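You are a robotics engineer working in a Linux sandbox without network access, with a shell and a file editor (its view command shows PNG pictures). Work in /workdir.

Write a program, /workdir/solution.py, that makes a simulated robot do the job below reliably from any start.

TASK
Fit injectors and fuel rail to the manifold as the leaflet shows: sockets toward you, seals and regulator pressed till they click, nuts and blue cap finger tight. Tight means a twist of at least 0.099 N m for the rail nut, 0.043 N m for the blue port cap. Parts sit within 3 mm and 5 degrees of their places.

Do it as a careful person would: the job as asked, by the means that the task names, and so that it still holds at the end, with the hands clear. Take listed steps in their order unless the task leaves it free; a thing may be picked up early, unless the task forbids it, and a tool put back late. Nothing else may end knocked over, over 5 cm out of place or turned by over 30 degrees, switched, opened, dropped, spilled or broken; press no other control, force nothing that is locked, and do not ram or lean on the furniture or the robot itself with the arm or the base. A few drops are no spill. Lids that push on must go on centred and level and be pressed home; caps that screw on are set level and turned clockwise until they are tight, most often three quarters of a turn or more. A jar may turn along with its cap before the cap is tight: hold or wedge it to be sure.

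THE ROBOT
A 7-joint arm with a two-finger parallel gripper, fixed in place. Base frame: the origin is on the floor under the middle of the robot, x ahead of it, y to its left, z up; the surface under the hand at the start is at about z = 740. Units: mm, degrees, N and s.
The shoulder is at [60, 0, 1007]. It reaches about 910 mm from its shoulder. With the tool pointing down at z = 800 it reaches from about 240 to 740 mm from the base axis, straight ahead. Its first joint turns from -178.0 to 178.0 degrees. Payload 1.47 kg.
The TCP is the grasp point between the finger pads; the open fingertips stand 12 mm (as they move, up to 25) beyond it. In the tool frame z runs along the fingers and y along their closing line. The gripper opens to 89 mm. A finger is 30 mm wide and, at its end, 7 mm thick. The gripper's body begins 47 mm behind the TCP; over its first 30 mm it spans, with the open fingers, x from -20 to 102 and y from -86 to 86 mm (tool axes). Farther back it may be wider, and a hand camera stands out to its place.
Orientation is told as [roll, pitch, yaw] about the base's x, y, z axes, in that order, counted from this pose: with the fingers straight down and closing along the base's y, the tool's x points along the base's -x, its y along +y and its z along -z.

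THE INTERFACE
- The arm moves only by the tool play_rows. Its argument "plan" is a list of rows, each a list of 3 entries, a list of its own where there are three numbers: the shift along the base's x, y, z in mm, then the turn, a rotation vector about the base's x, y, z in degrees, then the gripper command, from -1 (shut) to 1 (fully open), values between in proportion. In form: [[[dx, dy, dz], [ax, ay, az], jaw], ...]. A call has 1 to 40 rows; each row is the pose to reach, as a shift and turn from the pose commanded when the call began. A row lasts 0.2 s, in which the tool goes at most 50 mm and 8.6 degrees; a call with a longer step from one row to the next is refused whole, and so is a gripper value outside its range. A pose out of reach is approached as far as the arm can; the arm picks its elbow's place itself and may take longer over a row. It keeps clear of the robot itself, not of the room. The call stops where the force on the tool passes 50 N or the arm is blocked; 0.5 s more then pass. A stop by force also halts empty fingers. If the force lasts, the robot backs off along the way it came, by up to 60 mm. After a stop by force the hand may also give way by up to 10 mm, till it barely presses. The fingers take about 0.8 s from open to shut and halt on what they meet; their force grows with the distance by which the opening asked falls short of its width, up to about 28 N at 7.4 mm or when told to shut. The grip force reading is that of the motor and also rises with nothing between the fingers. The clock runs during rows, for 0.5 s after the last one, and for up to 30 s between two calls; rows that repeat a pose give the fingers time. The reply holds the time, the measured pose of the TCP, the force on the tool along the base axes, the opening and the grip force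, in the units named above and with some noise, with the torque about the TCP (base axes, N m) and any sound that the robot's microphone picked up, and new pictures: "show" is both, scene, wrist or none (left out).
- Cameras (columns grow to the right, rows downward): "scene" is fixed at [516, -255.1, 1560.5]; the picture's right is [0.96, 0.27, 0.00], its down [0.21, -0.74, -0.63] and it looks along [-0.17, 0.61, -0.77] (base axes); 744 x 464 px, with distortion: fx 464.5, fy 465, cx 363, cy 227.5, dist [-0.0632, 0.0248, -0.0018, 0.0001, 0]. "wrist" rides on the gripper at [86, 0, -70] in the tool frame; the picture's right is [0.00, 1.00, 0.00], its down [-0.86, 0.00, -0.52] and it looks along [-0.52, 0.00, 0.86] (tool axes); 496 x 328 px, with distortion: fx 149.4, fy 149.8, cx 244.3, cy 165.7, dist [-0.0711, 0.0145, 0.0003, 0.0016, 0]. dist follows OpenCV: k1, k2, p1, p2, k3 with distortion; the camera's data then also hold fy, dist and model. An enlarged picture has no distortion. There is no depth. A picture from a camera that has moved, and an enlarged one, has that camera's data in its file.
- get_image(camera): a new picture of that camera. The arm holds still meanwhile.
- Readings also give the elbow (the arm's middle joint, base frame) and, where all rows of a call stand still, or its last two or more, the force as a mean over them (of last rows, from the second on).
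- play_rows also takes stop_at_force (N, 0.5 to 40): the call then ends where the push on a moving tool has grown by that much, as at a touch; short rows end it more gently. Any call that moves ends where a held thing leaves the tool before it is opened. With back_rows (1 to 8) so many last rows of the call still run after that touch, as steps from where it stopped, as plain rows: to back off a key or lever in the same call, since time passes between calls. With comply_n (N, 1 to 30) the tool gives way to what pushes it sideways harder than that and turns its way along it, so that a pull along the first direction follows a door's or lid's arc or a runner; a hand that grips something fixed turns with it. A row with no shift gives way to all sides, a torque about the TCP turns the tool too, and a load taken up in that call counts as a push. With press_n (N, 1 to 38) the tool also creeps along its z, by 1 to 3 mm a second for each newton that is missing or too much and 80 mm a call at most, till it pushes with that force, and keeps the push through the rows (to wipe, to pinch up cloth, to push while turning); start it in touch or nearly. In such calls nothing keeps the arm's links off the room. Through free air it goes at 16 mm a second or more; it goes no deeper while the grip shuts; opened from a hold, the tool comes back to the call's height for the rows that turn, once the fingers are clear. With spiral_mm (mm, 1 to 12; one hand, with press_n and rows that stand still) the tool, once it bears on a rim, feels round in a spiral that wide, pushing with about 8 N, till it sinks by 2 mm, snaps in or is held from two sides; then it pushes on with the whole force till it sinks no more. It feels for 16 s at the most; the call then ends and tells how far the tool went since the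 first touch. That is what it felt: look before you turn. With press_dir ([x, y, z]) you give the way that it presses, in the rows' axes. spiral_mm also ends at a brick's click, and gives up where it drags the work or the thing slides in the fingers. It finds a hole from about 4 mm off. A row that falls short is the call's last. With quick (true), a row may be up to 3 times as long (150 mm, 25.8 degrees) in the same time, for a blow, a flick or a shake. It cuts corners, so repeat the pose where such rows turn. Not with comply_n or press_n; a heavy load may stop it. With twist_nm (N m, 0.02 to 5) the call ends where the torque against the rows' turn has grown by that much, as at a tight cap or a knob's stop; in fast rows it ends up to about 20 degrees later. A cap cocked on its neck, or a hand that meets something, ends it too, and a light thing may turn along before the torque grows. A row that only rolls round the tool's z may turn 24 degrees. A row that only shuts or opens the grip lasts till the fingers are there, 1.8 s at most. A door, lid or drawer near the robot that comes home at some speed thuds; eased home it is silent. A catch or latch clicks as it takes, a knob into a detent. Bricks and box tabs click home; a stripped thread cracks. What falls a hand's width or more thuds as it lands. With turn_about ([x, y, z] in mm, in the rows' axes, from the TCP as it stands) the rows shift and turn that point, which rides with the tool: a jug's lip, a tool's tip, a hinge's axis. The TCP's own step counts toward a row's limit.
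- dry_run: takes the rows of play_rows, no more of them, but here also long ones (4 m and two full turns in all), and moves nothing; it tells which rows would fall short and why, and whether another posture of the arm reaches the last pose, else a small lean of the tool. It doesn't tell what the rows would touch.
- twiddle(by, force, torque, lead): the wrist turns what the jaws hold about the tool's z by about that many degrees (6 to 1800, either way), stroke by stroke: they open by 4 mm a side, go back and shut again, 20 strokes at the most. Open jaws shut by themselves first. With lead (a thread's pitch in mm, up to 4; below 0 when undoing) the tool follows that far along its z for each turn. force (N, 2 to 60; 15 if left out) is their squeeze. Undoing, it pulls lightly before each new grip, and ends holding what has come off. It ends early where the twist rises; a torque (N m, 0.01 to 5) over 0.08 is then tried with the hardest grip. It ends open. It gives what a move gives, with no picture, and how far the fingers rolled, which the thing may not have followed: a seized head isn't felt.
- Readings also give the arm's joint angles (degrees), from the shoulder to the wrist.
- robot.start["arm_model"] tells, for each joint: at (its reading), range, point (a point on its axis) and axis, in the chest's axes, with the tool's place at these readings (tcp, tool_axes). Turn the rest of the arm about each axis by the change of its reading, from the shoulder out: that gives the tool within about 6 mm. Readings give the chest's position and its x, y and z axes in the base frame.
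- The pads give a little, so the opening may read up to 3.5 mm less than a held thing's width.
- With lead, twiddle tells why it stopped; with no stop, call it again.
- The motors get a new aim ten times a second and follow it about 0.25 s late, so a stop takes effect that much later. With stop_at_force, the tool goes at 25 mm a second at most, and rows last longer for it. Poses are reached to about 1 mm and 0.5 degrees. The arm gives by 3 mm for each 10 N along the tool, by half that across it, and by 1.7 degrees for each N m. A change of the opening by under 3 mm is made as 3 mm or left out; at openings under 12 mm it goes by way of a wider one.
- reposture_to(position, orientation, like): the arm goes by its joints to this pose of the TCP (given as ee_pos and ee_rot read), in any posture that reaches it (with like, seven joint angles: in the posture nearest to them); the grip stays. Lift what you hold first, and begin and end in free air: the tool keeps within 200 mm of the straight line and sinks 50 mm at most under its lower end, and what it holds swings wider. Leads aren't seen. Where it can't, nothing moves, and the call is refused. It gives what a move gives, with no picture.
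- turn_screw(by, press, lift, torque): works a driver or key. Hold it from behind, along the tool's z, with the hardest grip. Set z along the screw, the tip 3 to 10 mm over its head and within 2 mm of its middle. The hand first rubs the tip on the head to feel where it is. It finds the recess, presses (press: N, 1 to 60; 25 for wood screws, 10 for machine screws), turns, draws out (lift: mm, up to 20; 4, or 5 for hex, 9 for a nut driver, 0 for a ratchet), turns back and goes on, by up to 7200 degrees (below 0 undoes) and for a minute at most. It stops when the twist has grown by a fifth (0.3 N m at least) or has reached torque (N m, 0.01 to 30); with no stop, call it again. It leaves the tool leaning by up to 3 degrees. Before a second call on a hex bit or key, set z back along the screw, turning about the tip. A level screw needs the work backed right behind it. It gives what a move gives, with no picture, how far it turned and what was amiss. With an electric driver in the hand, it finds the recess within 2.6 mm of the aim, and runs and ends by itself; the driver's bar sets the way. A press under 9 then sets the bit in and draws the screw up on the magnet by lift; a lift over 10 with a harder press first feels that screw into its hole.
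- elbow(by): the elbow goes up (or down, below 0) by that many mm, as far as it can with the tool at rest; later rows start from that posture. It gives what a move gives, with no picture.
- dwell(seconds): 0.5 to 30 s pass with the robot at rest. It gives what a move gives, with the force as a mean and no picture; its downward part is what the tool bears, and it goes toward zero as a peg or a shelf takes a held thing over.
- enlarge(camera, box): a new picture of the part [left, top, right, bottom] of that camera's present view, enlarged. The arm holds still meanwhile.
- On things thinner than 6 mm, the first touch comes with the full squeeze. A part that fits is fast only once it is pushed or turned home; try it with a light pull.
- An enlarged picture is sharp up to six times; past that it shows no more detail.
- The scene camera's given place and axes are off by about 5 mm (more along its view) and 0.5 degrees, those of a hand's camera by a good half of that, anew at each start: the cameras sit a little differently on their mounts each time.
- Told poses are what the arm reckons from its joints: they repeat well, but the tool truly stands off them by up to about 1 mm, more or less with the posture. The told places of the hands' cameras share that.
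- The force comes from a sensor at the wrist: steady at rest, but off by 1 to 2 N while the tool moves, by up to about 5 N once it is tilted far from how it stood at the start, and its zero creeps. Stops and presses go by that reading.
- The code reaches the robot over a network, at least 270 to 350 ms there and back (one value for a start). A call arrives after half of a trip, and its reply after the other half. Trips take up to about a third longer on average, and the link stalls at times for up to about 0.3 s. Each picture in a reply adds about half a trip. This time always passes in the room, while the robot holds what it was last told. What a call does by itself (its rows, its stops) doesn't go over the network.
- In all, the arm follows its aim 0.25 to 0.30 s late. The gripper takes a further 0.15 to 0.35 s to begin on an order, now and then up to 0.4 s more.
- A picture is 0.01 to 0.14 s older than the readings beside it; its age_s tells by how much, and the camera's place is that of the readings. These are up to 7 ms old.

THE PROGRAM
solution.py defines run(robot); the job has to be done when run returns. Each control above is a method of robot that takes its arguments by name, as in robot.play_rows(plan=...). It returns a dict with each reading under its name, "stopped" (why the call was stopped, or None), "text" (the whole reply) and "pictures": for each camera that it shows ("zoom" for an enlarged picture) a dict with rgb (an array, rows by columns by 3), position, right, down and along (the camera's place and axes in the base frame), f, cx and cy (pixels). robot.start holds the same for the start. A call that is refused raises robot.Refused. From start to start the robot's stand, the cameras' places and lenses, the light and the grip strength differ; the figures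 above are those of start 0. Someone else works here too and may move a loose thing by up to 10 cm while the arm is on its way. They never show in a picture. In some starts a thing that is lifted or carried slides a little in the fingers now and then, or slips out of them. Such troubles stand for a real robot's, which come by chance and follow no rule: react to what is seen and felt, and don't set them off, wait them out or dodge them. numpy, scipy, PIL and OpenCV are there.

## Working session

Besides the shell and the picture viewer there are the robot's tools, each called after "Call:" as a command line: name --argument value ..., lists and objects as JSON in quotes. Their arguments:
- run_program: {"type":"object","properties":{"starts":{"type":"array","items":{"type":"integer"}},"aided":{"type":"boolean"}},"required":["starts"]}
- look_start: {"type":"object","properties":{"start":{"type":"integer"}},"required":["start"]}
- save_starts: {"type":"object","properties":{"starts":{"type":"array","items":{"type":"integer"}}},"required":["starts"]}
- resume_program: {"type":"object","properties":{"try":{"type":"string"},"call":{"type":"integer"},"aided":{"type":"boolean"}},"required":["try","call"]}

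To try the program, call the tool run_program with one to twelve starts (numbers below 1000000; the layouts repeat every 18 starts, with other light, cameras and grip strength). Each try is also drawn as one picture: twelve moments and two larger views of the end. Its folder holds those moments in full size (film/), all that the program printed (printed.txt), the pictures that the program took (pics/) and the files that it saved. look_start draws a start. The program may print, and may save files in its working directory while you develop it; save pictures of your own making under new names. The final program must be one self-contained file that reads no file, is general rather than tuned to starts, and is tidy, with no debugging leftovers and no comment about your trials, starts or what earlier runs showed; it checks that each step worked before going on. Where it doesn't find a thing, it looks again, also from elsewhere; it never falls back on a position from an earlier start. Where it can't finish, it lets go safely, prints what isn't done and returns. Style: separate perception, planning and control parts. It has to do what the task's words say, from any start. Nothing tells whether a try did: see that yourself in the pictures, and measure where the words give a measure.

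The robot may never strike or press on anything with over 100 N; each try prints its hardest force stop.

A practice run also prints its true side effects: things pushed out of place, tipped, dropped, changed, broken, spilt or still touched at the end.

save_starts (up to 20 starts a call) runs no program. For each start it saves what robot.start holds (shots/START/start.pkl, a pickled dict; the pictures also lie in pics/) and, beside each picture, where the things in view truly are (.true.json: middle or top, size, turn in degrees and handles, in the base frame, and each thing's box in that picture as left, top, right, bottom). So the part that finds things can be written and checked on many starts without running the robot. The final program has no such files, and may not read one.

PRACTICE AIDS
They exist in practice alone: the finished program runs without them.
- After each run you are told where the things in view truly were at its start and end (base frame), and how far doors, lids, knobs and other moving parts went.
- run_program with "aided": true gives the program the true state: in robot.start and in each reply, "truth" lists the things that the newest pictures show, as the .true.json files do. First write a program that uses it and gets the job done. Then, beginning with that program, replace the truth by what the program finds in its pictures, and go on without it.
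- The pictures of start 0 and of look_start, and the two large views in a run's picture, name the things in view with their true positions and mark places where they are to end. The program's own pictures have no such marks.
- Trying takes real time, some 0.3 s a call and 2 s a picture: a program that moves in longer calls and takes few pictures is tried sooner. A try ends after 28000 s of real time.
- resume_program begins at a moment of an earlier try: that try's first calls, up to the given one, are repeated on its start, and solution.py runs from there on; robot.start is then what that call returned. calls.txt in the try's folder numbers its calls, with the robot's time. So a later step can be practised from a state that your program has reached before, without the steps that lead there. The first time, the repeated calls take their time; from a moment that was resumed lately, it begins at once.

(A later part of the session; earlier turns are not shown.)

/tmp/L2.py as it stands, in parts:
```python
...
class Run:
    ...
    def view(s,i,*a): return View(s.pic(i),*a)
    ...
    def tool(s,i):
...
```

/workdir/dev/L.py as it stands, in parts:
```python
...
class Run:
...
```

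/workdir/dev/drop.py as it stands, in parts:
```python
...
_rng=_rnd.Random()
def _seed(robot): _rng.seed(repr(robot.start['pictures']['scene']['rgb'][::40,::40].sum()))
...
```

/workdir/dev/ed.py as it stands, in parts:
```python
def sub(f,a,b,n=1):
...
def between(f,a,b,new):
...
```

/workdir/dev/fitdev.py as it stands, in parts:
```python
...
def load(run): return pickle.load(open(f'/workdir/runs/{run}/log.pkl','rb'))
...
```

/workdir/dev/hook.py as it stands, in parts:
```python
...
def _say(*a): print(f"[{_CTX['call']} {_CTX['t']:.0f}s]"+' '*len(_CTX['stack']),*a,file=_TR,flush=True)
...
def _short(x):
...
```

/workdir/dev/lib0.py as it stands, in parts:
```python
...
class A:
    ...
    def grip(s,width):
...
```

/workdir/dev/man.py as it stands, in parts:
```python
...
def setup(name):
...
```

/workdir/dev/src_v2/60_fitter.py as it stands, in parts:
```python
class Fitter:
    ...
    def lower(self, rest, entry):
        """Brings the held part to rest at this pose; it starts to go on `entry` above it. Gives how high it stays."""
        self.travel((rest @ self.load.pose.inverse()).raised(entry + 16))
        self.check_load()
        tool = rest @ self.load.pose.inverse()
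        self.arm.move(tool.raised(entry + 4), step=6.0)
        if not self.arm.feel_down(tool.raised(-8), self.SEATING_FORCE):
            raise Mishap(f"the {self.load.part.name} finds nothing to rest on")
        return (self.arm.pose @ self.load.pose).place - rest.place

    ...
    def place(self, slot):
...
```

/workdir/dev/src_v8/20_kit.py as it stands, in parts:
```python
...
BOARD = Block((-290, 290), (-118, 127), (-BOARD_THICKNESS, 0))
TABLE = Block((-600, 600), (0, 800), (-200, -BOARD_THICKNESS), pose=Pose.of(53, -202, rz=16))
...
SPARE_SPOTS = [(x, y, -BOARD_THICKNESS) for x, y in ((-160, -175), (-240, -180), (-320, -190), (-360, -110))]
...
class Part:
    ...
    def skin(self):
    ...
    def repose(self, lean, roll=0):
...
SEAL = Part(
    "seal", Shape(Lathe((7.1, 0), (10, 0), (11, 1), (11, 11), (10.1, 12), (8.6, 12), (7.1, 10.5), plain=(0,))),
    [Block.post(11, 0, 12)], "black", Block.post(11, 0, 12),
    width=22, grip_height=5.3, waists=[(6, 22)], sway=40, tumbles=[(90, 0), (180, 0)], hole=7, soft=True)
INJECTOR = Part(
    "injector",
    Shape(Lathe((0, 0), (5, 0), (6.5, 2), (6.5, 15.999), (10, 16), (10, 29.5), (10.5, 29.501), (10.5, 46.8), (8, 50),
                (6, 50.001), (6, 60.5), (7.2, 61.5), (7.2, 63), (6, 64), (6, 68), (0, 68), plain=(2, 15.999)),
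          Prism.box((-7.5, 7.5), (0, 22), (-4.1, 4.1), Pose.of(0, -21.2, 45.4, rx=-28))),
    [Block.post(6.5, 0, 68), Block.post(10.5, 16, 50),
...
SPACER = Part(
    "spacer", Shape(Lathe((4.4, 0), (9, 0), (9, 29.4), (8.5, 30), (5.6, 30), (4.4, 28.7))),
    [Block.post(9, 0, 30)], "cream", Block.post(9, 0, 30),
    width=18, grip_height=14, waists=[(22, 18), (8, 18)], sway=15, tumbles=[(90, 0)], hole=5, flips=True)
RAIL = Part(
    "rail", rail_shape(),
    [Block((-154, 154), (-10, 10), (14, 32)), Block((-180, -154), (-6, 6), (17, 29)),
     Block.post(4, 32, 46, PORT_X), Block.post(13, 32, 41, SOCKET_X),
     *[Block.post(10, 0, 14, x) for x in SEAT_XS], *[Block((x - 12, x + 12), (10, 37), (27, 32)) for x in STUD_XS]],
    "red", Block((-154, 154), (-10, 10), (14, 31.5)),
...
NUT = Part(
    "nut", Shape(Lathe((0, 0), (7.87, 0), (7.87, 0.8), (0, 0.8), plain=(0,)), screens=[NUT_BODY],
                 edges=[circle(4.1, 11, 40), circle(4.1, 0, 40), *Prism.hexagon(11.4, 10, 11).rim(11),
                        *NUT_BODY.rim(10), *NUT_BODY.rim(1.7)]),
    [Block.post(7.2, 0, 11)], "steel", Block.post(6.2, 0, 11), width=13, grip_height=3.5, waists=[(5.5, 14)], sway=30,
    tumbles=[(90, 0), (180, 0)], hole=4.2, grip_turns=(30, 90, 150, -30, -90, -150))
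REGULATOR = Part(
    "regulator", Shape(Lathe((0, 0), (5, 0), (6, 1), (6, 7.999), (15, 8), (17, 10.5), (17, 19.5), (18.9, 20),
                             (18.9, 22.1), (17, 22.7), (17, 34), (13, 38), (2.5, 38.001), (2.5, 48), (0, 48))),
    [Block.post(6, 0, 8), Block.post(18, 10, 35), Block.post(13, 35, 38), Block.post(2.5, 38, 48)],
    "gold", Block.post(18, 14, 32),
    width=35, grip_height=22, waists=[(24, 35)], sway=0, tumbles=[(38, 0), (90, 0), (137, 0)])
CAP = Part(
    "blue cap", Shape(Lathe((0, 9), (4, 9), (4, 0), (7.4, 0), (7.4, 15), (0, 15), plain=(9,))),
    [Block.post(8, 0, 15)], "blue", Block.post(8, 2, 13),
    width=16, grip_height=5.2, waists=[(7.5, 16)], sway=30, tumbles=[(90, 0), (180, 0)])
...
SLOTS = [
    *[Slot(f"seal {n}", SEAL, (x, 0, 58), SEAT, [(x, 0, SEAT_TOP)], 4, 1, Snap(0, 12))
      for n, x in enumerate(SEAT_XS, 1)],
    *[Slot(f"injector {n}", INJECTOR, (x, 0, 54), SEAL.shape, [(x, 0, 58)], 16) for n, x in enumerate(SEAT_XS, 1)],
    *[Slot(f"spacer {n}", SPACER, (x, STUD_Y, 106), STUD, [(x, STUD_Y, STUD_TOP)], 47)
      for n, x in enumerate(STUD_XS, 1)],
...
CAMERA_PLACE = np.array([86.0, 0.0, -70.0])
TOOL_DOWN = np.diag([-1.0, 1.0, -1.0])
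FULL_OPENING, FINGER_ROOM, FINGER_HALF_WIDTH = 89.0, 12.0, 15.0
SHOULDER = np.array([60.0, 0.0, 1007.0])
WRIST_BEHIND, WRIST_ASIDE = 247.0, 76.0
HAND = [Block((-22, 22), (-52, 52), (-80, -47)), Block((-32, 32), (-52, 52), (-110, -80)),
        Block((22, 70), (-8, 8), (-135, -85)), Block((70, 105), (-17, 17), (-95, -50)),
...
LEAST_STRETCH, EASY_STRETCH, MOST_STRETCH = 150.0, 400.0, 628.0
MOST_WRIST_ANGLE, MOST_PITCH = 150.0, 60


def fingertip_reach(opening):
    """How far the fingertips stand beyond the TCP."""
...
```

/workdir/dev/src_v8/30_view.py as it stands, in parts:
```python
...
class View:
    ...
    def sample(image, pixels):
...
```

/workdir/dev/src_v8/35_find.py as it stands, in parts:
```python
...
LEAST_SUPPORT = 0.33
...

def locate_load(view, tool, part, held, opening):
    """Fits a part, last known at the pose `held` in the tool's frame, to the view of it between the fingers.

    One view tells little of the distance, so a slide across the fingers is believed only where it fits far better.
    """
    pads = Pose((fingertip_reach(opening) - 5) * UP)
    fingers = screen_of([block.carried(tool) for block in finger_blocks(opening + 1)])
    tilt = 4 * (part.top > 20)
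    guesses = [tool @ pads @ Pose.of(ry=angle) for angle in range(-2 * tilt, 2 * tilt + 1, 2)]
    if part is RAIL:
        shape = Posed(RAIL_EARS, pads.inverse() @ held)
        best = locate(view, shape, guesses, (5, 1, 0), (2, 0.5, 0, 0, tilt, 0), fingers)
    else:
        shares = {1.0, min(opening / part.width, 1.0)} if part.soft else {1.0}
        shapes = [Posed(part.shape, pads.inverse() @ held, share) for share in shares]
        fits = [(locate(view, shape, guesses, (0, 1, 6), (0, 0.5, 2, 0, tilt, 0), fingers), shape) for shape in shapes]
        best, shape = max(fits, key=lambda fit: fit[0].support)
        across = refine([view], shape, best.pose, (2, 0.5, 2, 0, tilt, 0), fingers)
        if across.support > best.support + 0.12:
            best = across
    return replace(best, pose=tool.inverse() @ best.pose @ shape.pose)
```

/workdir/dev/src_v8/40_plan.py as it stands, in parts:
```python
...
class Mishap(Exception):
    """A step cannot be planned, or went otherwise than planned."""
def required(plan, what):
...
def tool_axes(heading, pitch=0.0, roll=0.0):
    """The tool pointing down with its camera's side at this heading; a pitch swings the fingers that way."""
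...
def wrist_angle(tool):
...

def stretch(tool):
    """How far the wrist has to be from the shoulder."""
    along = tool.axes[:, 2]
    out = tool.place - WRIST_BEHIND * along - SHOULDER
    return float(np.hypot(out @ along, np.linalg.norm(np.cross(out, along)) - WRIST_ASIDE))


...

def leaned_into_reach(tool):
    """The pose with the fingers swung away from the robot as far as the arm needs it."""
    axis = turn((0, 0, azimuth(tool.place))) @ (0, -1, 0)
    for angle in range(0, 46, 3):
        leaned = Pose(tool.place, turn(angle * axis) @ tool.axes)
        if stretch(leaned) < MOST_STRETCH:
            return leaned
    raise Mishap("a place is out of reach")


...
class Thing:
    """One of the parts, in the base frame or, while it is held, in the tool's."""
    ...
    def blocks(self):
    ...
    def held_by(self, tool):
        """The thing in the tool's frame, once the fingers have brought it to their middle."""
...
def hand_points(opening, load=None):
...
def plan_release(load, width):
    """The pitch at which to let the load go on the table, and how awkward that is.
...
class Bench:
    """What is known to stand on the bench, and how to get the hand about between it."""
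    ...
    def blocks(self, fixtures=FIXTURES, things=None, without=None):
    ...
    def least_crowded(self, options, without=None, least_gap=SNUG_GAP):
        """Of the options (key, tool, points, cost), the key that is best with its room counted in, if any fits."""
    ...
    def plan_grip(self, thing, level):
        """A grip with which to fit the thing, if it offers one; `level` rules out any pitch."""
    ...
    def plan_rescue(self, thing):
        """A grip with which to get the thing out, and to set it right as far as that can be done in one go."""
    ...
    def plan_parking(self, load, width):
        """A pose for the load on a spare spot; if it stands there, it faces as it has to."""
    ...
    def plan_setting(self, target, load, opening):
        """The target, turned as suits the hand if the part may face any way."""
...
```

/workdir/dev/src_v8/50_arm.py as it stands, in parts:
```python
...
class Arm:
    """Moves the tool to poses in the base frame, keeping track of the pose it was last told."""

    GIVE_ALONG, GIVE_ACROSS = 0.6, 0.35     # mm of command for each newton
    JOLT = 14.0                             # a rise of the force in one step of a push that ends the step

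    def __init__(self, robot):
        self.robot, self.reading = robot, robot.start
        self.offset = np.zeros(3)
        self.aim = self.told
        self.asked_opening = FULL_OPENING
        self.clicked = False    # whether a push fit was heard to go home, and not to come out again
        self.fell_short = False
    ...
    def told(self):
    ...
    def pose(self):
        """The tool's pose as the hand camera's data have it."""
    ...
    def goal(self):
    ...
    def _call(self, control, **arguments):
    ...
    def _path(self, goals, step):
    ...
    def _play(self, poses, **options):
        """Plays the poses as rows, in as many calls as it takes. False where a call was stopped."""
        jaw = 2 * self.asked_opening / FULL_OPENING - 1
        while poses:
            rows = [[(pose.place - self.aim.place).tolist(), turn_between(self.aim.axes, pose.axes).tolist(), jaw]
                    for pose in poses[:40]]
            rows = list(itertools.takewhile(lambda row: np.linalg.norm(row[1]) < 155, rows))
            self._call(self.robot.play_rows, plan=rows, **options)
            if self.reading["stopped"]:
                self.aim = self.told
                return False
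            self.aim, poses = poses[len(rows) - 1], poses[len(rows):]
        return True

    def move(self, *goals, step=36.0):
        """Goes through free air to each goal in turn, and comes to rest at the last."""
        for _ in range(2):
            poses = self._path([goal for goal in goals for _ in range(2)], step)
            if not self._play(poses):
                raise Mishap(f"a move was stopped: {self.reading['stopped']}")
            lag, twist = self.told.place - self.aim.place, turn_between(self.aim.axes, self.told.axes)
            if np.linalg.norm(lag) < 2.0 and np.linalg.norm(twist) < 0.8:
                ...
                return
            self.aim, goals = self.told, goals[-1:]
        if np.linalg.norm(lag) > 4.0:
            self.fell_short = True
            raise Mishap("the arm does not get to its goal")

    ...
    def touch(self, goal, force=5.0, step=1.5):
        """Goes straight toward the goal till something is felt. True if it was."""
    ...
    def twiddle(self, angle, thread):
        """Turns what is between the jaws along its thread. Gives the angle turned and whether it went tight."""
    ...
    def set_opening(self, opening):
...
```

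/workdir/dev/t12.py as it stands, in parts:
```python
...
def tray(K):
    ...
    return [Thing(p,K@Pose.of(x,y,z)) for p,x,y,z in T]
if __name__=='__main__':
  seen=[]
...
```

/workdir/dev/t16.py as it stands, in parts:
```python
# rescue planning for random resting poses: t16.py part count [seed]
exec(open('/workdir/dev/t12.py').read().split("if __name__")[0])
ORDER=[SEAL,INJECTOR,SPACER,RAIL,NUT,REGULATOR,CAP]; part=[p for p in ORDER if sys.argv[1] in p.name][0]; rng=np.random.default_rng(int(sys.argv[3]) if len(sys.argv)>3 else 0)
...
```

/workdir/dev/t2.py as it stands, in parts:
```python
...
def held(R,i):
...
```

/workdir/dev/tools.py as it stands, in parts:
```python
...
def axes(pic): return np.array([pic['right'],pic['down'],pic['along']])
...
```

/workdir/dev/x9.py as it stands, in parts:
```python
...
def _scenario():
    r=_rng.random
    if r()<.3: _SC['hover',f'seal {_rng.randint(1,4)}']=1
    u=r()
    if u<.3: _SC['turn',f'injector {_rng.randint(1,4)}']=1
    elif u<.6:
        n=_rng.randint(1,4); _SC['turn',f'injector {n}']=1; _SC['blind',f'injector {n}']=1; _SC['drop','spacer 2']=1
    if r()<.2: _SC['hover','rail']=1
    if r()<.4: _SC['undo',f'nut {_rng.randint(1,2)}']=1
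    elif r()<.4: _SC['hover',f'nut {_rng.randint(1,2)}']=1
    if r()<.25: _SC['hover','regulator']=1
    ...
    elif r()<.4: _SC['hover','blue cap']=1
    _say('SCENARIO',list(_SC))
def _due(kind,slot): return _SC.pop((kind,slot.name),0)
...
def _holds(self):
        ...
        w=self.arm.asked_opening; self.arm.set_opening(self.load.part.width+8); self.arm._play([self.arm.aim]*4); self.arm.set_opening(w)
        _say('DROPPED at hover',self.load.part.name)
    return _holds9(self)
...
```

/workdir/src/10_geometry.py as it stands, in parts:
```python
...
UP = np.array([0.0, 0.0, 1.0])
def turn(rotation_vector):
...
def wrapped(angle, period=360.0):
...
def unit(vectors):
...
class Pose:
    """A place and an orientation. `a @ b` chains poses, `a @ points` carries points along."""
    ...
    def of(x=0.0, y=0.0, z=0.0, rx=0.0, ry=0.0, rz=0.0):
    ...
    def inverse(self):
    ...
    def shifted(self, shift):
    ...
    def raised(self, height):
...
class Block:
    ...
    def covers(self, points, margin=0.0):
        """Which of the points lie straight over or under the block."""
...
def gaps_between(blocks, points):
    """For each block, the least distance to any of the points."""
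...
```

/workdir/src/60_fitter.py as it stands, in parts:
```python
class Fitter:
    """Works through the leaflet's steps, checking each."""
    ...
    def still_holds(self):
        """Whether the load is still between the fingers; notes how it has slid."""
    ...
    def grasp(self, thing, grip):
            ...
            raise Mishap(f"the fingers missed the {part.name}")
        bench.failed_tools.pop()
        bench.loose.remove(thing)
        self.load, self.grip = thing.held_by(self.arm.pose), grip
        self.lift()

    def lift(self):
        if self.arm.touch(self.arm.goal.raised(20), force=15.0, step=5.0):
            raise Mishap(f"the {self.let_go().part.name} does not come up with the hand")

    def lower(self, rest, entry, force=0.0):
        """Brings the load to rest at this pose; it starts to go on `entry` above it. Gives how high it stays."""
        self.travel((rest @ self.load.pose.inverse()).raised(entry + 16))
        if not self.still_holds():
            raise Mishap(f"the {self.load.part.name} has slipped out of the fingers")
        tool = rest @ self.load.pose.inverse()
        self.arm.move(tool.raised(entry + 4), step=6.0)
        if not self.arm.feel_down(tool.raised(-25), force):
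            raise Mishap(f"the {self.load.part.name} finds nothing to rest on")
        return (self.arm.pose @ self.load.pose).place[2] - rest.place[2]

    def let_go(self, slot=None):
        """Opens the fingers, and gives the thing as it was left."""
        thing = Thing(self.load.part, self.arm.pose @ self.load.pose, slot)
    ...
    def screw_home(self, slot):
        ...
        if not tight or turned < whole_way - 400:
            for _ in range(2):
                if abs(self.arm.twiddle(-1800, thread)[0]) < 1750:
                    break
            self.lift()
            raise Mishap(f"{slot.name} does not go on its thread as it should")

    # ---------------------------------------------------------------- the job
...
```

```bash
cd /workdir; cat > dev/t22.py <<'EOF'
# rescue chains for random tumbled parts in all layouts: t22.py part count
src=open('/workdir/dev/t12.py').read().split("if __name__")[0]; exec(src)
LAY=[(411,271,-61),(447,-134,-106),(511,271,-61),(510,321,-61),(461,271,-61),(411,371,-61),(511,371,-61)]
ORDER=[SEAL,INJECTOR,SPACER,RAIL,NUT,REGULATOR,CAP]; part=[p for p in ORDER if p.name.startswith(sys.argv[1])][0]; i=ORDER.index(part)
rng=np.random.default_rng(1); tally=Counter(); n=0
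while n<int(sys.argv[2]):
    x,y,h=LAY[n%7]; K=Pose.of(x,y,754,rz=h); B=Bench(K)
    rest=[t for t in tray(K) if ORDER.index(t.part)>=i]; gone=[t for t in rest if t.part is part][0]; rest=[t for t in rest if t.part is not part]
    B.fitted={s:Thing(s.part,K@Pose(s.home),s) for s in SLOTS if ORDER.index(s.part)<i}; B.loose=rest
    at=(K.inverse()@gone.pose.place)*(1,1,0)+np.append(rng.normal(0,55,2),0); lean,roll=part.tumbles[rng.integers(len(part.tumbles))]
    at[2]=0 if BOARD.covers(at[None])[0] else -14
    th=Thing(part,K@Pose.of(*at,rz=rng.uniform(0,360))@part.repose(lean,roll).pose)
    if gaps_between(B.blocks(),th.skin).min()<-0.5 or not TABLE.covers(at[None],-30)[0]: continue
    n+=1; B.loose=rest+[th]; msg=f"{n%7} {at.round()} l{th.pose.lean:.0f}"; t=time.time(); res='loop'
    try:
        for k in range(5):
            if B.plan_grip(th,part in(NUT,CAP)): res=k; break
            g=required(B.plan_rescue(th),'grip'); load=th.held_by(g.tool); B.loose.remove(th)
            rest=B.plan_parking(load,g.width); rel=rest@load.pose.inverse(); pit=lambda t:np.degrees(np.arcsin(t.axes[2,0]))
            bd=globals().get('wrist_bend',lambda t:0)
            msg+=f" | p{pit(g.tool):.0f}b{bd(g.tool):.0f}>p{pit(rel):.0f}b{bd(rel):.0f} l{rest.lean:.0f}"
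            l=min(rest.lean,180-rest.lean) if part.flips else rest.lean
            th=Thing(part,rest if l>part.sway+6 else Pose.of(*rest.place[:2],0,rz=rest.heading)); th.pose=th.pose.raised(740-th.skin[:,2].min()); B.loose.append(th)
    except Mishap as e: res=str(e)[-22:]
    tally[res]+=1
    if len(sys.argv)>3: print(msg,res,'%.0fs'%(time.time()-t),flush=True)
print(part.name,dict(tally))
EOF
export OMP_NUM_THREADS=1; (time timeout 280 python dev/t22.py inj 21 > /tmp/a_inj.txt 2>&1) 2>&1 | grep real & (timeout 280 python dev/t22.py seal 14 > /tmp/a_seal.txt 2>&1) ; wait; cat /tmp/a_inj.txt /tmp/a_seal.txt
cat > /tmp/e.py <<'EOF'
exec(open('/workdir/dev/ed.py').read())
sub('20_kit.py','''WRIST_BEHIND, WRIST_ASIDE = 247.0, 76.0
''','''UPPER_ARM, FOREARM, FOREARM_CRANK = 298.0, 351.0, 13.0
WRIST_BEHIND, WRIST_ASIDE = 247.0, 76.0
''')
sub('20_kit.py','''MOST_WRIST_ANGLE, MOST_PITCH = 150.0, 60
''','''LEAST_WRIST_BEND, EASY_WRIST_BEND = 5.0, 20.0
MOST_WRIST_ANGLE, MOST_PITCH = 150.0, 60
''')
between('40_plan.py','def stretch(tool):','def leaned_into_reach(','''def wrist_place(tool):
    """Where the wrist has to be, as seen from the shoulder."""
    along = tool.axes[:, 2]
    out = tool.place - WRIST_BEHIND * along - SHOULDER
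    return out - WRIST_ASIDE * unit(out - (out @ along) * along)


def stretch(tool):
    return float(np.linalg.norm(wrist_place(tool)))


def wrist_bend(tool):
    """How far the hand is bent down from the forearm's axis, with the elbow up. At zero the wrist flips over."""
    wrist, reach = wrist_place(tool), stretch(tool)
    cosine = (FOREARM ** 2 + reach ** 2 - UPPER_ARM ** 2) / (2 * FOREARM * reach)
    dip = np.arccos(np.clip(cosine, -1, 1)) - np.arcsin(wrist[2] / reach) + np.radians(FOREARM_CRANK)
    below = -np.sin(dip) * unit(wrist * (1 - UP)) - np.cos(dip) * UP
    return float(np.degrees(np.arcsin(tool.axes[:, 2] @ below)))


def in_reach(tool):
    return (LEAST_STRETCH < stretch(tool) < MOST_STRETCH and abs(wrist_angle(tool)) < MOST_WRIST_ANGLE
            and wrist_bend(tool) > LEAST_WRIST_BEND)


def strain(tool):
    """How awkward the pose is for the arm."""
    cramped, unbent = max(EASY_STRETCH - stretch(tool), 0), max(EASY_WRIST_BEND - wrist_bend(tool), 0)
    return 0.5 * (wrist_angle(tool) / 120) ** 2 + (cramped / 70) ** 2 + (unbent / 10) ** 2


''')
EOF
python /tmp/e.py;  (timeout 280 python dev/t22.py inj 21 v > /tmp/b_inj.txt 2>&1) & (timeout 280 python dev/t22.py seal 14 v > /tmp/b_seal.txt 2>&1) ; wait; cat /tmp/b_inj.txt /tmp/b_seal.txt | cut -c1-170
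```

```text
real	0m34.687s
injector {1: 15, 2: 6}
seal {1: 8, 3: 3, 2: 3}
1 [-214.  -24.    0.] l90 | p0b34>p-4b42 l86 | p0b37>p-0b38 l86 | p0b37>p-0b38 l86 | p0b37>p0b38 l86 | p0b37>p-0b38 l86 loop 6s
2 [-234.  -90.    0.] l90 | p-20b53>p-24b61 l86 | p0b29>p-0b29 l86 | p0b29>p-0b29 l86 | p0b29>p0b29 l86 | p0b29>p0b29 l86 loop 6s
3 [-307.  -63.  -14.] l90 | p0b41>p-0b41 l90 | p-30b6>p60b45 l0 2 3s
4 [-368.  -59.  -14.] l66 | p-10b68>p56b62 l0 1 1s
5 [-228.  -77.    0.] l66 | p20b33>p-46b66 l0 1 1s
6 [-258. -117.    0.] l90 | p-40b54>p50b18 l0 1 1s
0 [-268. -101.    0.] l90 | p-30b66>p60b17 l0 1 1s
1 [-215.  -31.    0.] l66 | p10b23>p-56b60 l0 1 1s
2 [-214.  -50.    0.] l90 | p-30b67>p60b26 l0 | p0b38>p0b38 l0 2 3s
3 [-325.  -38.  -14.] l90 | p60b23>p-30b36 l0 1 2s
4 [-197.  -65.    0.] l66 | p30b41>p-36b70 l0 1 1s
5 [-346.  -55.  -14.] l90 | p-30b71>p60b48 l0 1 1s
6 [-215.  -12.    0.] l90 | p-20b80>p-16b39 l86 | p-30b41>p56b40 l0 2 4s
0 [-388.  -57.  -14.] l90 | p0b61>p4b40 l86 | p30b25>p-56b20 l0 | p0b44>p0b44 l0 3 4s
1 [-342.  -31.  -14.] l90 | p0b46>p-4b46 l86 | p0b37>p0b38 l86 | p0b37>p0b38 l86 | p0b37>p0b38 l86 | p0b37>p0b38 l86 loop 6s
2 [-243.  -97.    0.] l66 | p-20b50>p46b46 l0 1 1s
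3 [-270.  -87.    0.] l66 | p-10b52>p56b63 l0 1 1s
4 [-333.  -17.  -14.] l90 | p0b62>p4b39 l86 | p30b6>p-56b60 l0 2 2s
5 [-236.  -72.    0.] l90 | p0b33>p-4b42 l86 | p0b38>p-0b39 l86 | p0b38>p-0b39 l86 | p0b38>p0b39 l86 | p0b38>p0b39 l86 loop 6s
6 [-329.  -40.  -14.] l90 | p-30b11>p60b34 l0 | p0b47>p0b47 l0 2 3s
0 [-329.  -14.  -14.] l66 | p10b50>p-10b27 l86 | p0b39>p0b39 l86 | p0b39>p0b39 l86 | p0b39>p0b39 l86 | p0b39>p0b39 l86 loop 6s
injector {'loop': 5, 2: 5, 1: 10, 3: 1}
1 [-188.   -4.    0.] l90 | p10b25>p-38b73 l42 1 1s
2 [-234.  -16.    0.] l180 | p0b31>p-5b37 l175 | p60b25>p-35b82 l85 | p0b30>p-41b85 l44 3 19s
3 [-222.   22.    0.] l90 | p10b36>p-38b69 l42 1 2s
4 [-311.  -59.  -14.] l180 | p60b34>p-35b81 l85 | p10b21>p-37b79 l38 2 7s
5 [-195.  -37.    0.] l90 | p0b37>p45b26 l45 1 2s
6 [-228.   63.    0.] l90 | p10b39>p-40b61 l40 1 2s
0 [-171.  -77.    0.] l180 | p0b45>p-4b45 l176 | p60b39>p-36b68 l86 | p10b27>p-37b79 l39 3 26s
1 [-201. -117.    0.] l90 | p60b42>p-8b52 l22 1 2s
2 [-211. -101.    0.] l180 | p-30b61>p60b26 l90 | p10b34>p-38b84 l42 2 10s
3 [-205.  -77.    0.] l180 | p-30b58>p60b18 l90 | p0b41>p45b22 l45 2 9s
4 [-235.   -1.    0.] l90 | p0b49>p60b22 l37 1 2s
5 [-204.  -34.    0.] l90 | p0b38>p45b26 l45 1 2s
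6 [-165. -140.  -14.] l90 | p20b39>p-26b76 l44 1 3s
0 [-140.  -65.    0.] l180 | p20b12>p25b25 l175 | p60b45>p-37b68 l87 | p10b26>p-37b79 l40 3 22s
seal {1: 8, 3: 3, 2: 3}
```

```bash
cd /workdir; cat > /tmp/e.py <<'EOF'
exec(open('/workdir/dev/ed.py').read())
between('40_plan.py','    def plan_parking(self','    def plan_setting(self','''    def plan_parking(self, load, width):
        """A pose for the load on a spare spot: standing, it faces as it has to; lying, its foot is toward the robot."""
        points, pitch, options = hand_points(width + FINGER_ROOM, load), plan_release(load, width)[0], []
        for spot, angle in itertools.product(SPARE_SPOTS, range(0, 360, 30)):
            tool = Pose(axes=tool_axes(angle, pitch))
            tool = tool.shifted(spot - tool @ load.middle * (1, 1, 0)).raised(1 - (tool @ points)[:, 2].min())
            tool, spot = self.manifold @ tool, self.manifold @ spot
            rest = tool @ load.pose
            cost = abs(stretch(Pose(spot, TOOL_DOWN)) - 460) / 100
            cost += 4 * any(np.linalg.norm(thing.middle - spot) < 35 for thing, _ in self.doubts)
            if 60 < rest.lean < 120:
                cost += 2 * (1 + rest.axes[:, 2] @ unit((SHOULDER - spot) * (1 - UP)))
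            elif load.part.keyed:
                cost += abs(wrapped(rest.heading - self.manifold.heading)) / 60
            options.append((rest, tool, points, cost))
        return required(self.least_crowded(options), f"set the {load.part.name} aside")

''')
EOF
python /tmp/e.py; export OMP_NUM_THREADS=1;  (timeout 500 python dev/t22.py inj 42 v > /tmp/b_inj.txt 2>&1; python dev/t22.py spa 14 >> /tmp/b_inj.txt;  python dev/t22.py reg 21 >> /tmp/b_inj.txt) & (timeout 280 python dev/t22.py seal 14 > /tmp/b_seal.txt 2>&1;  timeout 200 python dev/t22.py nut 14 >> /tmp/b_seal.txt;  timeout 200 python dev/t22.py blue 14 >> /tmp/b_seal.txt) ; wait; cat /tmp/b_inj.txt /tmp/b_seal.txt | grep -vE " [12] [0-9]+s$" | cut -c1-170
```

```text
6 [-215.  -12.    0.] l90 | p-20b80>p-16b65 l86 | p-30b89>p56b35 l0 | p0b47>p0b47 l0 3 6s
6 [-326.  -44.  -14.] l90 | p0b52>p0b40 l90 | p-30b89>p60b34 l0 | p0b47>p0b47 l0 3 4s
6 [-356.  -78.  -14.] l90 | p0b58>p-4b33 l86 | p-30b76>p56b35 l0 | p0b47>p0b47 l0 3 4s
injector {2: 16, 1: 23, 3: 3}
spacer {2: 6, 1: 8}
regulator {1: 10, 2: 10, 3: 1}
seal {1: 8, 3: 3, 2: 3}
nut {1: 8, 2: 4, 3: 2}
blue cap {1: 9, 2: 5}
```

```bash
cd /workdir; cat > dev/t23.py <<'EOF'
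# in-hand fits at the hover: as gripped, and slid far
exec(open('/workdir/dev/man.py').read())
PARTS={p.name[:3]:p for p in (SEAL,INJECTOR,SPACER,RAIL,NUT,REGULATOR,CAP)}
for name in sys.argv[1:]:
    R,K,mount,grey=setup(name); held=None
    for l in open(f'/workdir/runs/{name}/trace.txt'):
        m=re.match(r'\[(\d+) \d+s\] *grasp .*G\(p(\S+),w.*-> None (\w+)P\[([^\]]*)\]h(\S+)l([\d.]+) w([\d.]+)',l)
        if m: held=(PARTS[m[3]],Pose(np.array(m[4].split(),float),turn((0,0,float(m[5])))@turn((180,0,0))),float(m[7])) if float(m[6])>179 else None
        m=re.match(r'\[(\d+) \d+s\] *still_holds \(\) -> True',l)
        if m and held:
            part,pose,w0=held; held=None; i=[i for i,p in enumerate(R.pics) if p['call']==int(m[1])]
            if not i or part in(SEAL,NUT): continue
            i=i[0]; v=R.view(i,mount,grey); tool=R.tool(i); tool=tool.shifted(v.told.place-tool@CAMERA_PLACE); w=R.pics[i]['reading']['grip_width']
            slack=fingertip_reach(w)-(pose@part.skin)[:,2].min()
            S=[locate_load(v,tool,part,pose.raised(d),w) for d in range(0,int(slack),10)]
            print(part.name[:3],name[1:3]+'/'+name[-2:],m[1],f'w{w}',' '.join(f'{s.pose.place[2]-pose.place[2]:.0f}:{s.support:.2f}/{s.evidence:.0f}' for s in S),flush=True)
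EOF
export OMP_NUM_THREADS=1; (timeout 550 python dev/t23.py $(ls runs | grep 029_) > /tmp/a.txt) & timeout 550 python dev/t23.py $(ls runs | grep 024_) > /tmp/b.txt; wait; python - <<'EOF'
import numpy as np,collections
D=collections.defaultdict(list)
for l in open('/tmp/a.txt').readlines()+open('/tmp/b.txt').readlines():
    t=l.split(); f=[[float(x) for x in s.replace(':','/').split('/')] for s in t[4:]]; D[t[0]].append((f,l.strip()))
for k,v in D.items():
    s=np.array([f[0][1] for f,_ in v]); print(k,len(v),'support',np.percentile(s,[0,10,50,100]).round(2))
    for f,l in v:
        far=[x for x in f[1:] if abs(x[0]-f[0][0])>2]
        if abs(f[0][0])>2 or (far and max(x[2] for x in far)>f[0][2]-15): print('   ',l)
EOF
```

```text
inj 69 support [0.23 0.47 0.54 0.6 ]
    inj 29/21 320 w13.6 5:0.23/-18 20:0.52/101 20:0.53/104 33:0.28/-1
    inj 24/30 694 w13.6 4:0.54/113 4:0.55/117
    inj 24/32 274 w20.4 3:0.56/149 4:0.42/72 22:0.33/24 21:0.32/16
spa 27 support [0.55 0.56 0.59 0.74]
rai 12 support [0.69 0.72 0.76 0.8 ]
    rai 29/18 505 w19.9 0:0.75/66 10:0.69/58 20:0.23/-8 29:0.16/-33
    rai 29/22 529 w19.9 0:0.77/69 10:0.75/66 20:0.31/3 29:0.20/-22
    rai 29/23 544 w20.1 -0:0.75/66 10:0.73/63 20:0.29/0 29:0.20/-23
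    rai 29/25 484 w20.0 0:0.80/73 10:0.76/67 20:0.29/0 29:0.17/-30
    rai 24/28 354 w20.0 0:0.78/70 10:0.77/69 20:0.33/6 30:0.21/-21
    rai 24/29 360 w20.0 0:0.69/58 10:0.72/62 20:0.29/0 29:0.18/-26
    rai 24/31 370 w20.0 0:0.75/66 10:0.70/59 20:0.28/-1 29:0.18/-30
    rai 24/32 355 w20.0 0:0.77/69 10:0.77/69 20:0.29/0 30:0.18/-24
    rai 24/33 357 w20.0 -0:0.80/73 10:0.77/69 20:0.22/-12 29:0.20/-23
    rai 24/34 373 w19.9 0:0.74/65 10:0.74/65 20:0.31/3 30:0.22/-17
    rai 24/35 366 w20.2 -0:0.72/62 10:0.73/63 20:0.29/0 30:0.18/-29
reg 13 support [0.72 0.73 0.75 0.8 ]
blu 15 support [0.48 0.5  0.54 0.61]
```

```bash
cd /workdir; cat > /tmp/e.py <<'EOF'
exec(open('/workdir/dev/ed.py').read())
sub('35_find.py','def locate_load(view, tool, part, held, opening):','def fit_load(view, tool, part, held, opening):')
s=open('/workdir/src/35_find.py').read().rstrip('\n')+'''


def locate_load(view, tool, part, held, opening):
    """The part's pose between the fingers: near the one last known, or else where it may have slid down to."""
    fits = [fit_load(view, tool, part, held, opening)]
    if fits[0].support < LEAST_SUPPORT + 0.07:
        slack = fingertip_reach(opening) - (held @ part.skin)[:, 2].min()
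        fits += [fit_load(view, tool, part, held.raised(slide), opening) for slide in range(10, int(slack), 10)]
    return max(fits, key=lambda sighting: sighting.evidence)
'''
open('/workdir/src/35_find.py','w').write(s)
sub('50_arm.py','''            self._call(self.robot.play_rows, plan=rows, **options)
            if self.reading["stopped"]:
                self.aim = self.told
                return False
''','''            self._call(self.robot.play_rows, plan=rows, **options)
            if self.reading["stopped"]:
                self.aim = self.told
                return False
''')
sub('50_arm.py','''                return
            self.aim, goals = self.told, goals[-1:]
''','''                return
            if np.linalg.norm(lag) > 2.0 and np.linalg.norm(self.force) > self.BEARING:
                raise Mishap("the hand bears on something")
            self.aim, goals = self.told, goals[-1:]
''')
sub('50_arm.py','''    JOLT = 14.0  ''','''    BEARING = 7.0                           # more force than is ever read in free air
    JOLT = 14.0  ''')
between('60_fitter.py','        bench.failed_tools.pop()\n        bench.loose.remove(thing)','    def lower(self','''        bench.failed_tools.pop()
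        bench.loose.remove(thing)
        self.load, self.grip = thing.held_by(self.arm.pose), grip
        if thing.slot and thing.upright and isinstance(thing.slot.fastening, Thread):
            self.unscrew(thing.slot.fastening)
        self.lift(thing.slot)

    def lift(self, slot):
        """Raises the load a little, off the slot if it is on one."""
        pose, width = self.arm.pose @ self.load.pose, self.arm.opening
        if self.arm.touch(self.arm.goal.raised(20), force=15.0, step=5.0):
            thing = replace(self.let_go(slot), pose=pose)
            self.bench.loose.append(thing)
            raise Mishap(f"the {thing.part.name} does not come up with the hand")
        if self.arm.opening < width - 2.5:
            self.check_load()

    def check_load(self):
        if not self.still_holds():
            raise Mishap(f"the {self.load.part.name} has slipped out of the fingers")

''')
sub('60_fitter.py','''        if not self.still_holds():
            raise Mishap(f"the {self.load.part.name} has slipped out of the fingers")
        tool = rest @''','''        self.check_load()
        tool = rest @''')
sub('60_fitter.py','''            for _ in range(2):
                if abs(self.arm.twiddle(-1800, thread)[0]) < 1750:
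                    break
            self.lift()
            raise Mishap(f"{slot.name} does not go on its thread as it should")
''','''            self.unscrew(thread)
            self.lift(slot)
            raise Mishap(f"{slot.name} does not go on its thread as it should")

    def unscrew(self, thread):
        for _ in range(2):
            if abs(self.arm.twiddle(-1800, thread)[0]) < 1750:
                return
''')
EOF
python /tmp/e.py; dev/build.sh; awk 'length>120{print FILENAME": "FNR}' src/*.py; python - <<'EOF'
exec(open('/workdir/dev/L.py').read())
import os
# forces at the end of free moves
F=[]
for d in sorted(glob.glob('/workdir/runs/02[89]_*')):
    R=Run(os.path.basename(d))
    for c in R.calls:
        r=c['reply']
        if c['name']=='play_rows' and 'stop_at_force' not in c['kw'] and c['stack'][-1:]!=['press_home']:
            F.append((np.linalg.norm(r.get('mean force',r['ft_force'])),R.name,c['call'],c['stack'][-1:]))
F.sort(reverse=True); print(len(F),np.percentile([f[0] for f in F],[50,99,99.5])); print([(round(f[0],1),f[1][1:3]+'/'+f[1][-2:],f[2],f[3]) for f in F[:30]])
R=Run('029_start22')
for c in R.calls[741:748]:
    r=c['reply']
    if 'ee_pos' in r: print(c['call'],r['ee_pos'],r['ft_force'],r['grip_width'],r['stopped'])
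EOF
```

```text
5899 [0.62 2.65 3.08]
[(np.float64(34.8), '29/21', 332, ['lower']), (np.float64(28.4), '28/57', 778, ['examine']), (np.float64(24.8), '29/21', 334, ['empty_hand']), (np.float64(22.4), '29/21', 331, ['lower']), (np.float64(15.0), '29/21', 335, ['empty_hand']), (np.float64(9.6), '29/24', 415, ['empty_hand']), (np.float64(9.5), '29/24', 414, ['measure_slot']), (np.float64(9.4), '29/21', 329, ['lower']), (np.float64(9.2), '29/21', 322, ['lower']), (np.float64(8.1), '28/52', 475, ['lower']), (np.float64(6.2), '28/52', 474, ['lower']), (np.float64(5.8), '29/21', 321, ['lower']), (np.float64(5.6), '29/21', 337, ['empty_hand']), (np.float64(5.6), '28/52', 323, ['lower']), (np.float64(5.3), '28/52', 388, ['lower']), (np.float64(5.2), '29/24', 413, ['measure_slot']), (np.float64(5.1), '29/21', 328, ['lower']), (np.float64(4.7), '28/57', 779, ['empty_hand']), (np.float64(4.3), '28/52', 330, ['lower']), (np.float64(3.6), '28/57', 88, ['lower']), (np.float64(3.5), '28/57', 84, ['lower']), (np.float64(3.5), '28/52', 393, ['lower']), (np.float64(3.4), '28/53', 556, ['lower']), (np.float64(3.3), '28/52', 322, ['lower']), (np.float64(3.3), '29/21', 429, ['grasp']), (np.float64(3.2), '28/57', 529, ['screw_home']), (np.float64(3.2), '28/53', 542, ['lower']), (np.float64(3.2), '28/56', 468, ['lower']), (np.float64(3.1), '28/57', 528, ['lower']), (np.float64(3.1), '28/57', 491, ['lower'])]
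741 [395.8, 391.5, 972.0] [0.4, -1.9, 0.8] 28.1 None
742 [395.6, 390.2, 955.8] [0.4, -1.7, 0.7] 28.1 None
743 [395.4, 390.3, 932.3] [0.3, -1.7, 0.5] 28.1 None
744 [395.0, 390.5, 932.5] [-0.8, -1.1, 0.7] 15.1 None
745 [394.7, 390.2, 932.5] [0.7, 0.2, -1.3] 15.1 stopped in row 3: the force on the tool changed by as much as was asked; the commanded pose now lies on the row's line, as far along as the tool got
746 [395.2, 390.4, 933.2] [0.3, -1.7, 0.8] 28.3 None
747 [394.9, 390.3, 948.6] [0.6, -1.8, 0.6] 28.3 None
```

```bash
cd /workdir; cat > /tmp/e.py <<'EOF'
exec(open('/workdir/dev/ed.py').read())
sub('50_arm.py','''                raise Mishap("the hand bears on something")
''','''                self._play(self._path([self.pose.raised(20)], 10.0))
                raise Mishap("the hand bears on something")
''')
sub('50_arm.py','BEARING = 7.0 ','BEARING = 6.0 ')
EOF
python /tmp/e.py
cat > dev/x11.py <<'EOF'

# DEV: rehearsal of slips, mostly of injectors
_SC={}
def _scenario():
    r=_rng.random
    for n in _rng.sample(range(1,5),2): _SC['drop',f'injector {n}']=1
    if r()<.6: _SC['slide',f'injector {_rng.randint(1,4)}']=1
    if r()<.4: _SC['drop',f'seal {_rng.randint(1,4)}']=1
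    if r()<.5: _SC[_rng.choice(['hover','drop']),f'nut {_rng.randint(1,2)}']=1
    if r()<.3: _SC['drop','regulator']=1
    if r()<.7: _SC[_rng.choice(['hover','hover','drop']),'blue cap']=1
    _say('SCENARIO',list(_SC))
def _due(kind,slot): return _SC.pop((kind,slot.name),0)
Fitter.drop_chance=lambda self:'set_in' in _CTX['stack'] and _due('drop',self.undone[0])
_grasp9=Fitter.grasp
def _grasp(self,thing,grip):
    if 'rescue' not in _CTX['stack'] and ('drop',self.undone[0].name) not in _SC and _due('slide',self.undone[0]):
        _grasp9(self,thing,replace(grip,tool=grip.tool.raised(19))); self.load.pose=self.load.pose.shifted(-19*self.arm.pose.axes.T@-UP); _say('SLID',_short(self.load))
    else: _grasp9(self,thing,grip)
Fitter.grasp=_grasp
_holds9=Fitter.still_holds
def _holds(self):
    if 'set_in' in _CTX['stack'] and _due('hover',self.undone[0]):
        w=self.arm.asked_opening; self.arm.set_opening(self.load.part.width+8); self.arm._play([self.arm.aim]*4); self.arm.set_opening(w)
        _say('DROPPED at hover',self.load.part.name)
    return _holds9(self)
Fitter.still_holds=_holds
_run9=run
def run(robot):
    _seed(robot); _scenario(); _run9(robot)
EOF
python - <<'EOF'
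import numpy as np
TD=np.diag([-1.,1,-1]); UP=np.array([0,0,1.])
print(-19*TD.T@-UP)
EOF
dev/build.sh dev/drop.py dev/x11.py && rm -rf dev/src_v9 && cp -r src dev/src_v9
```

```text
[  0.   0. -19.]
```

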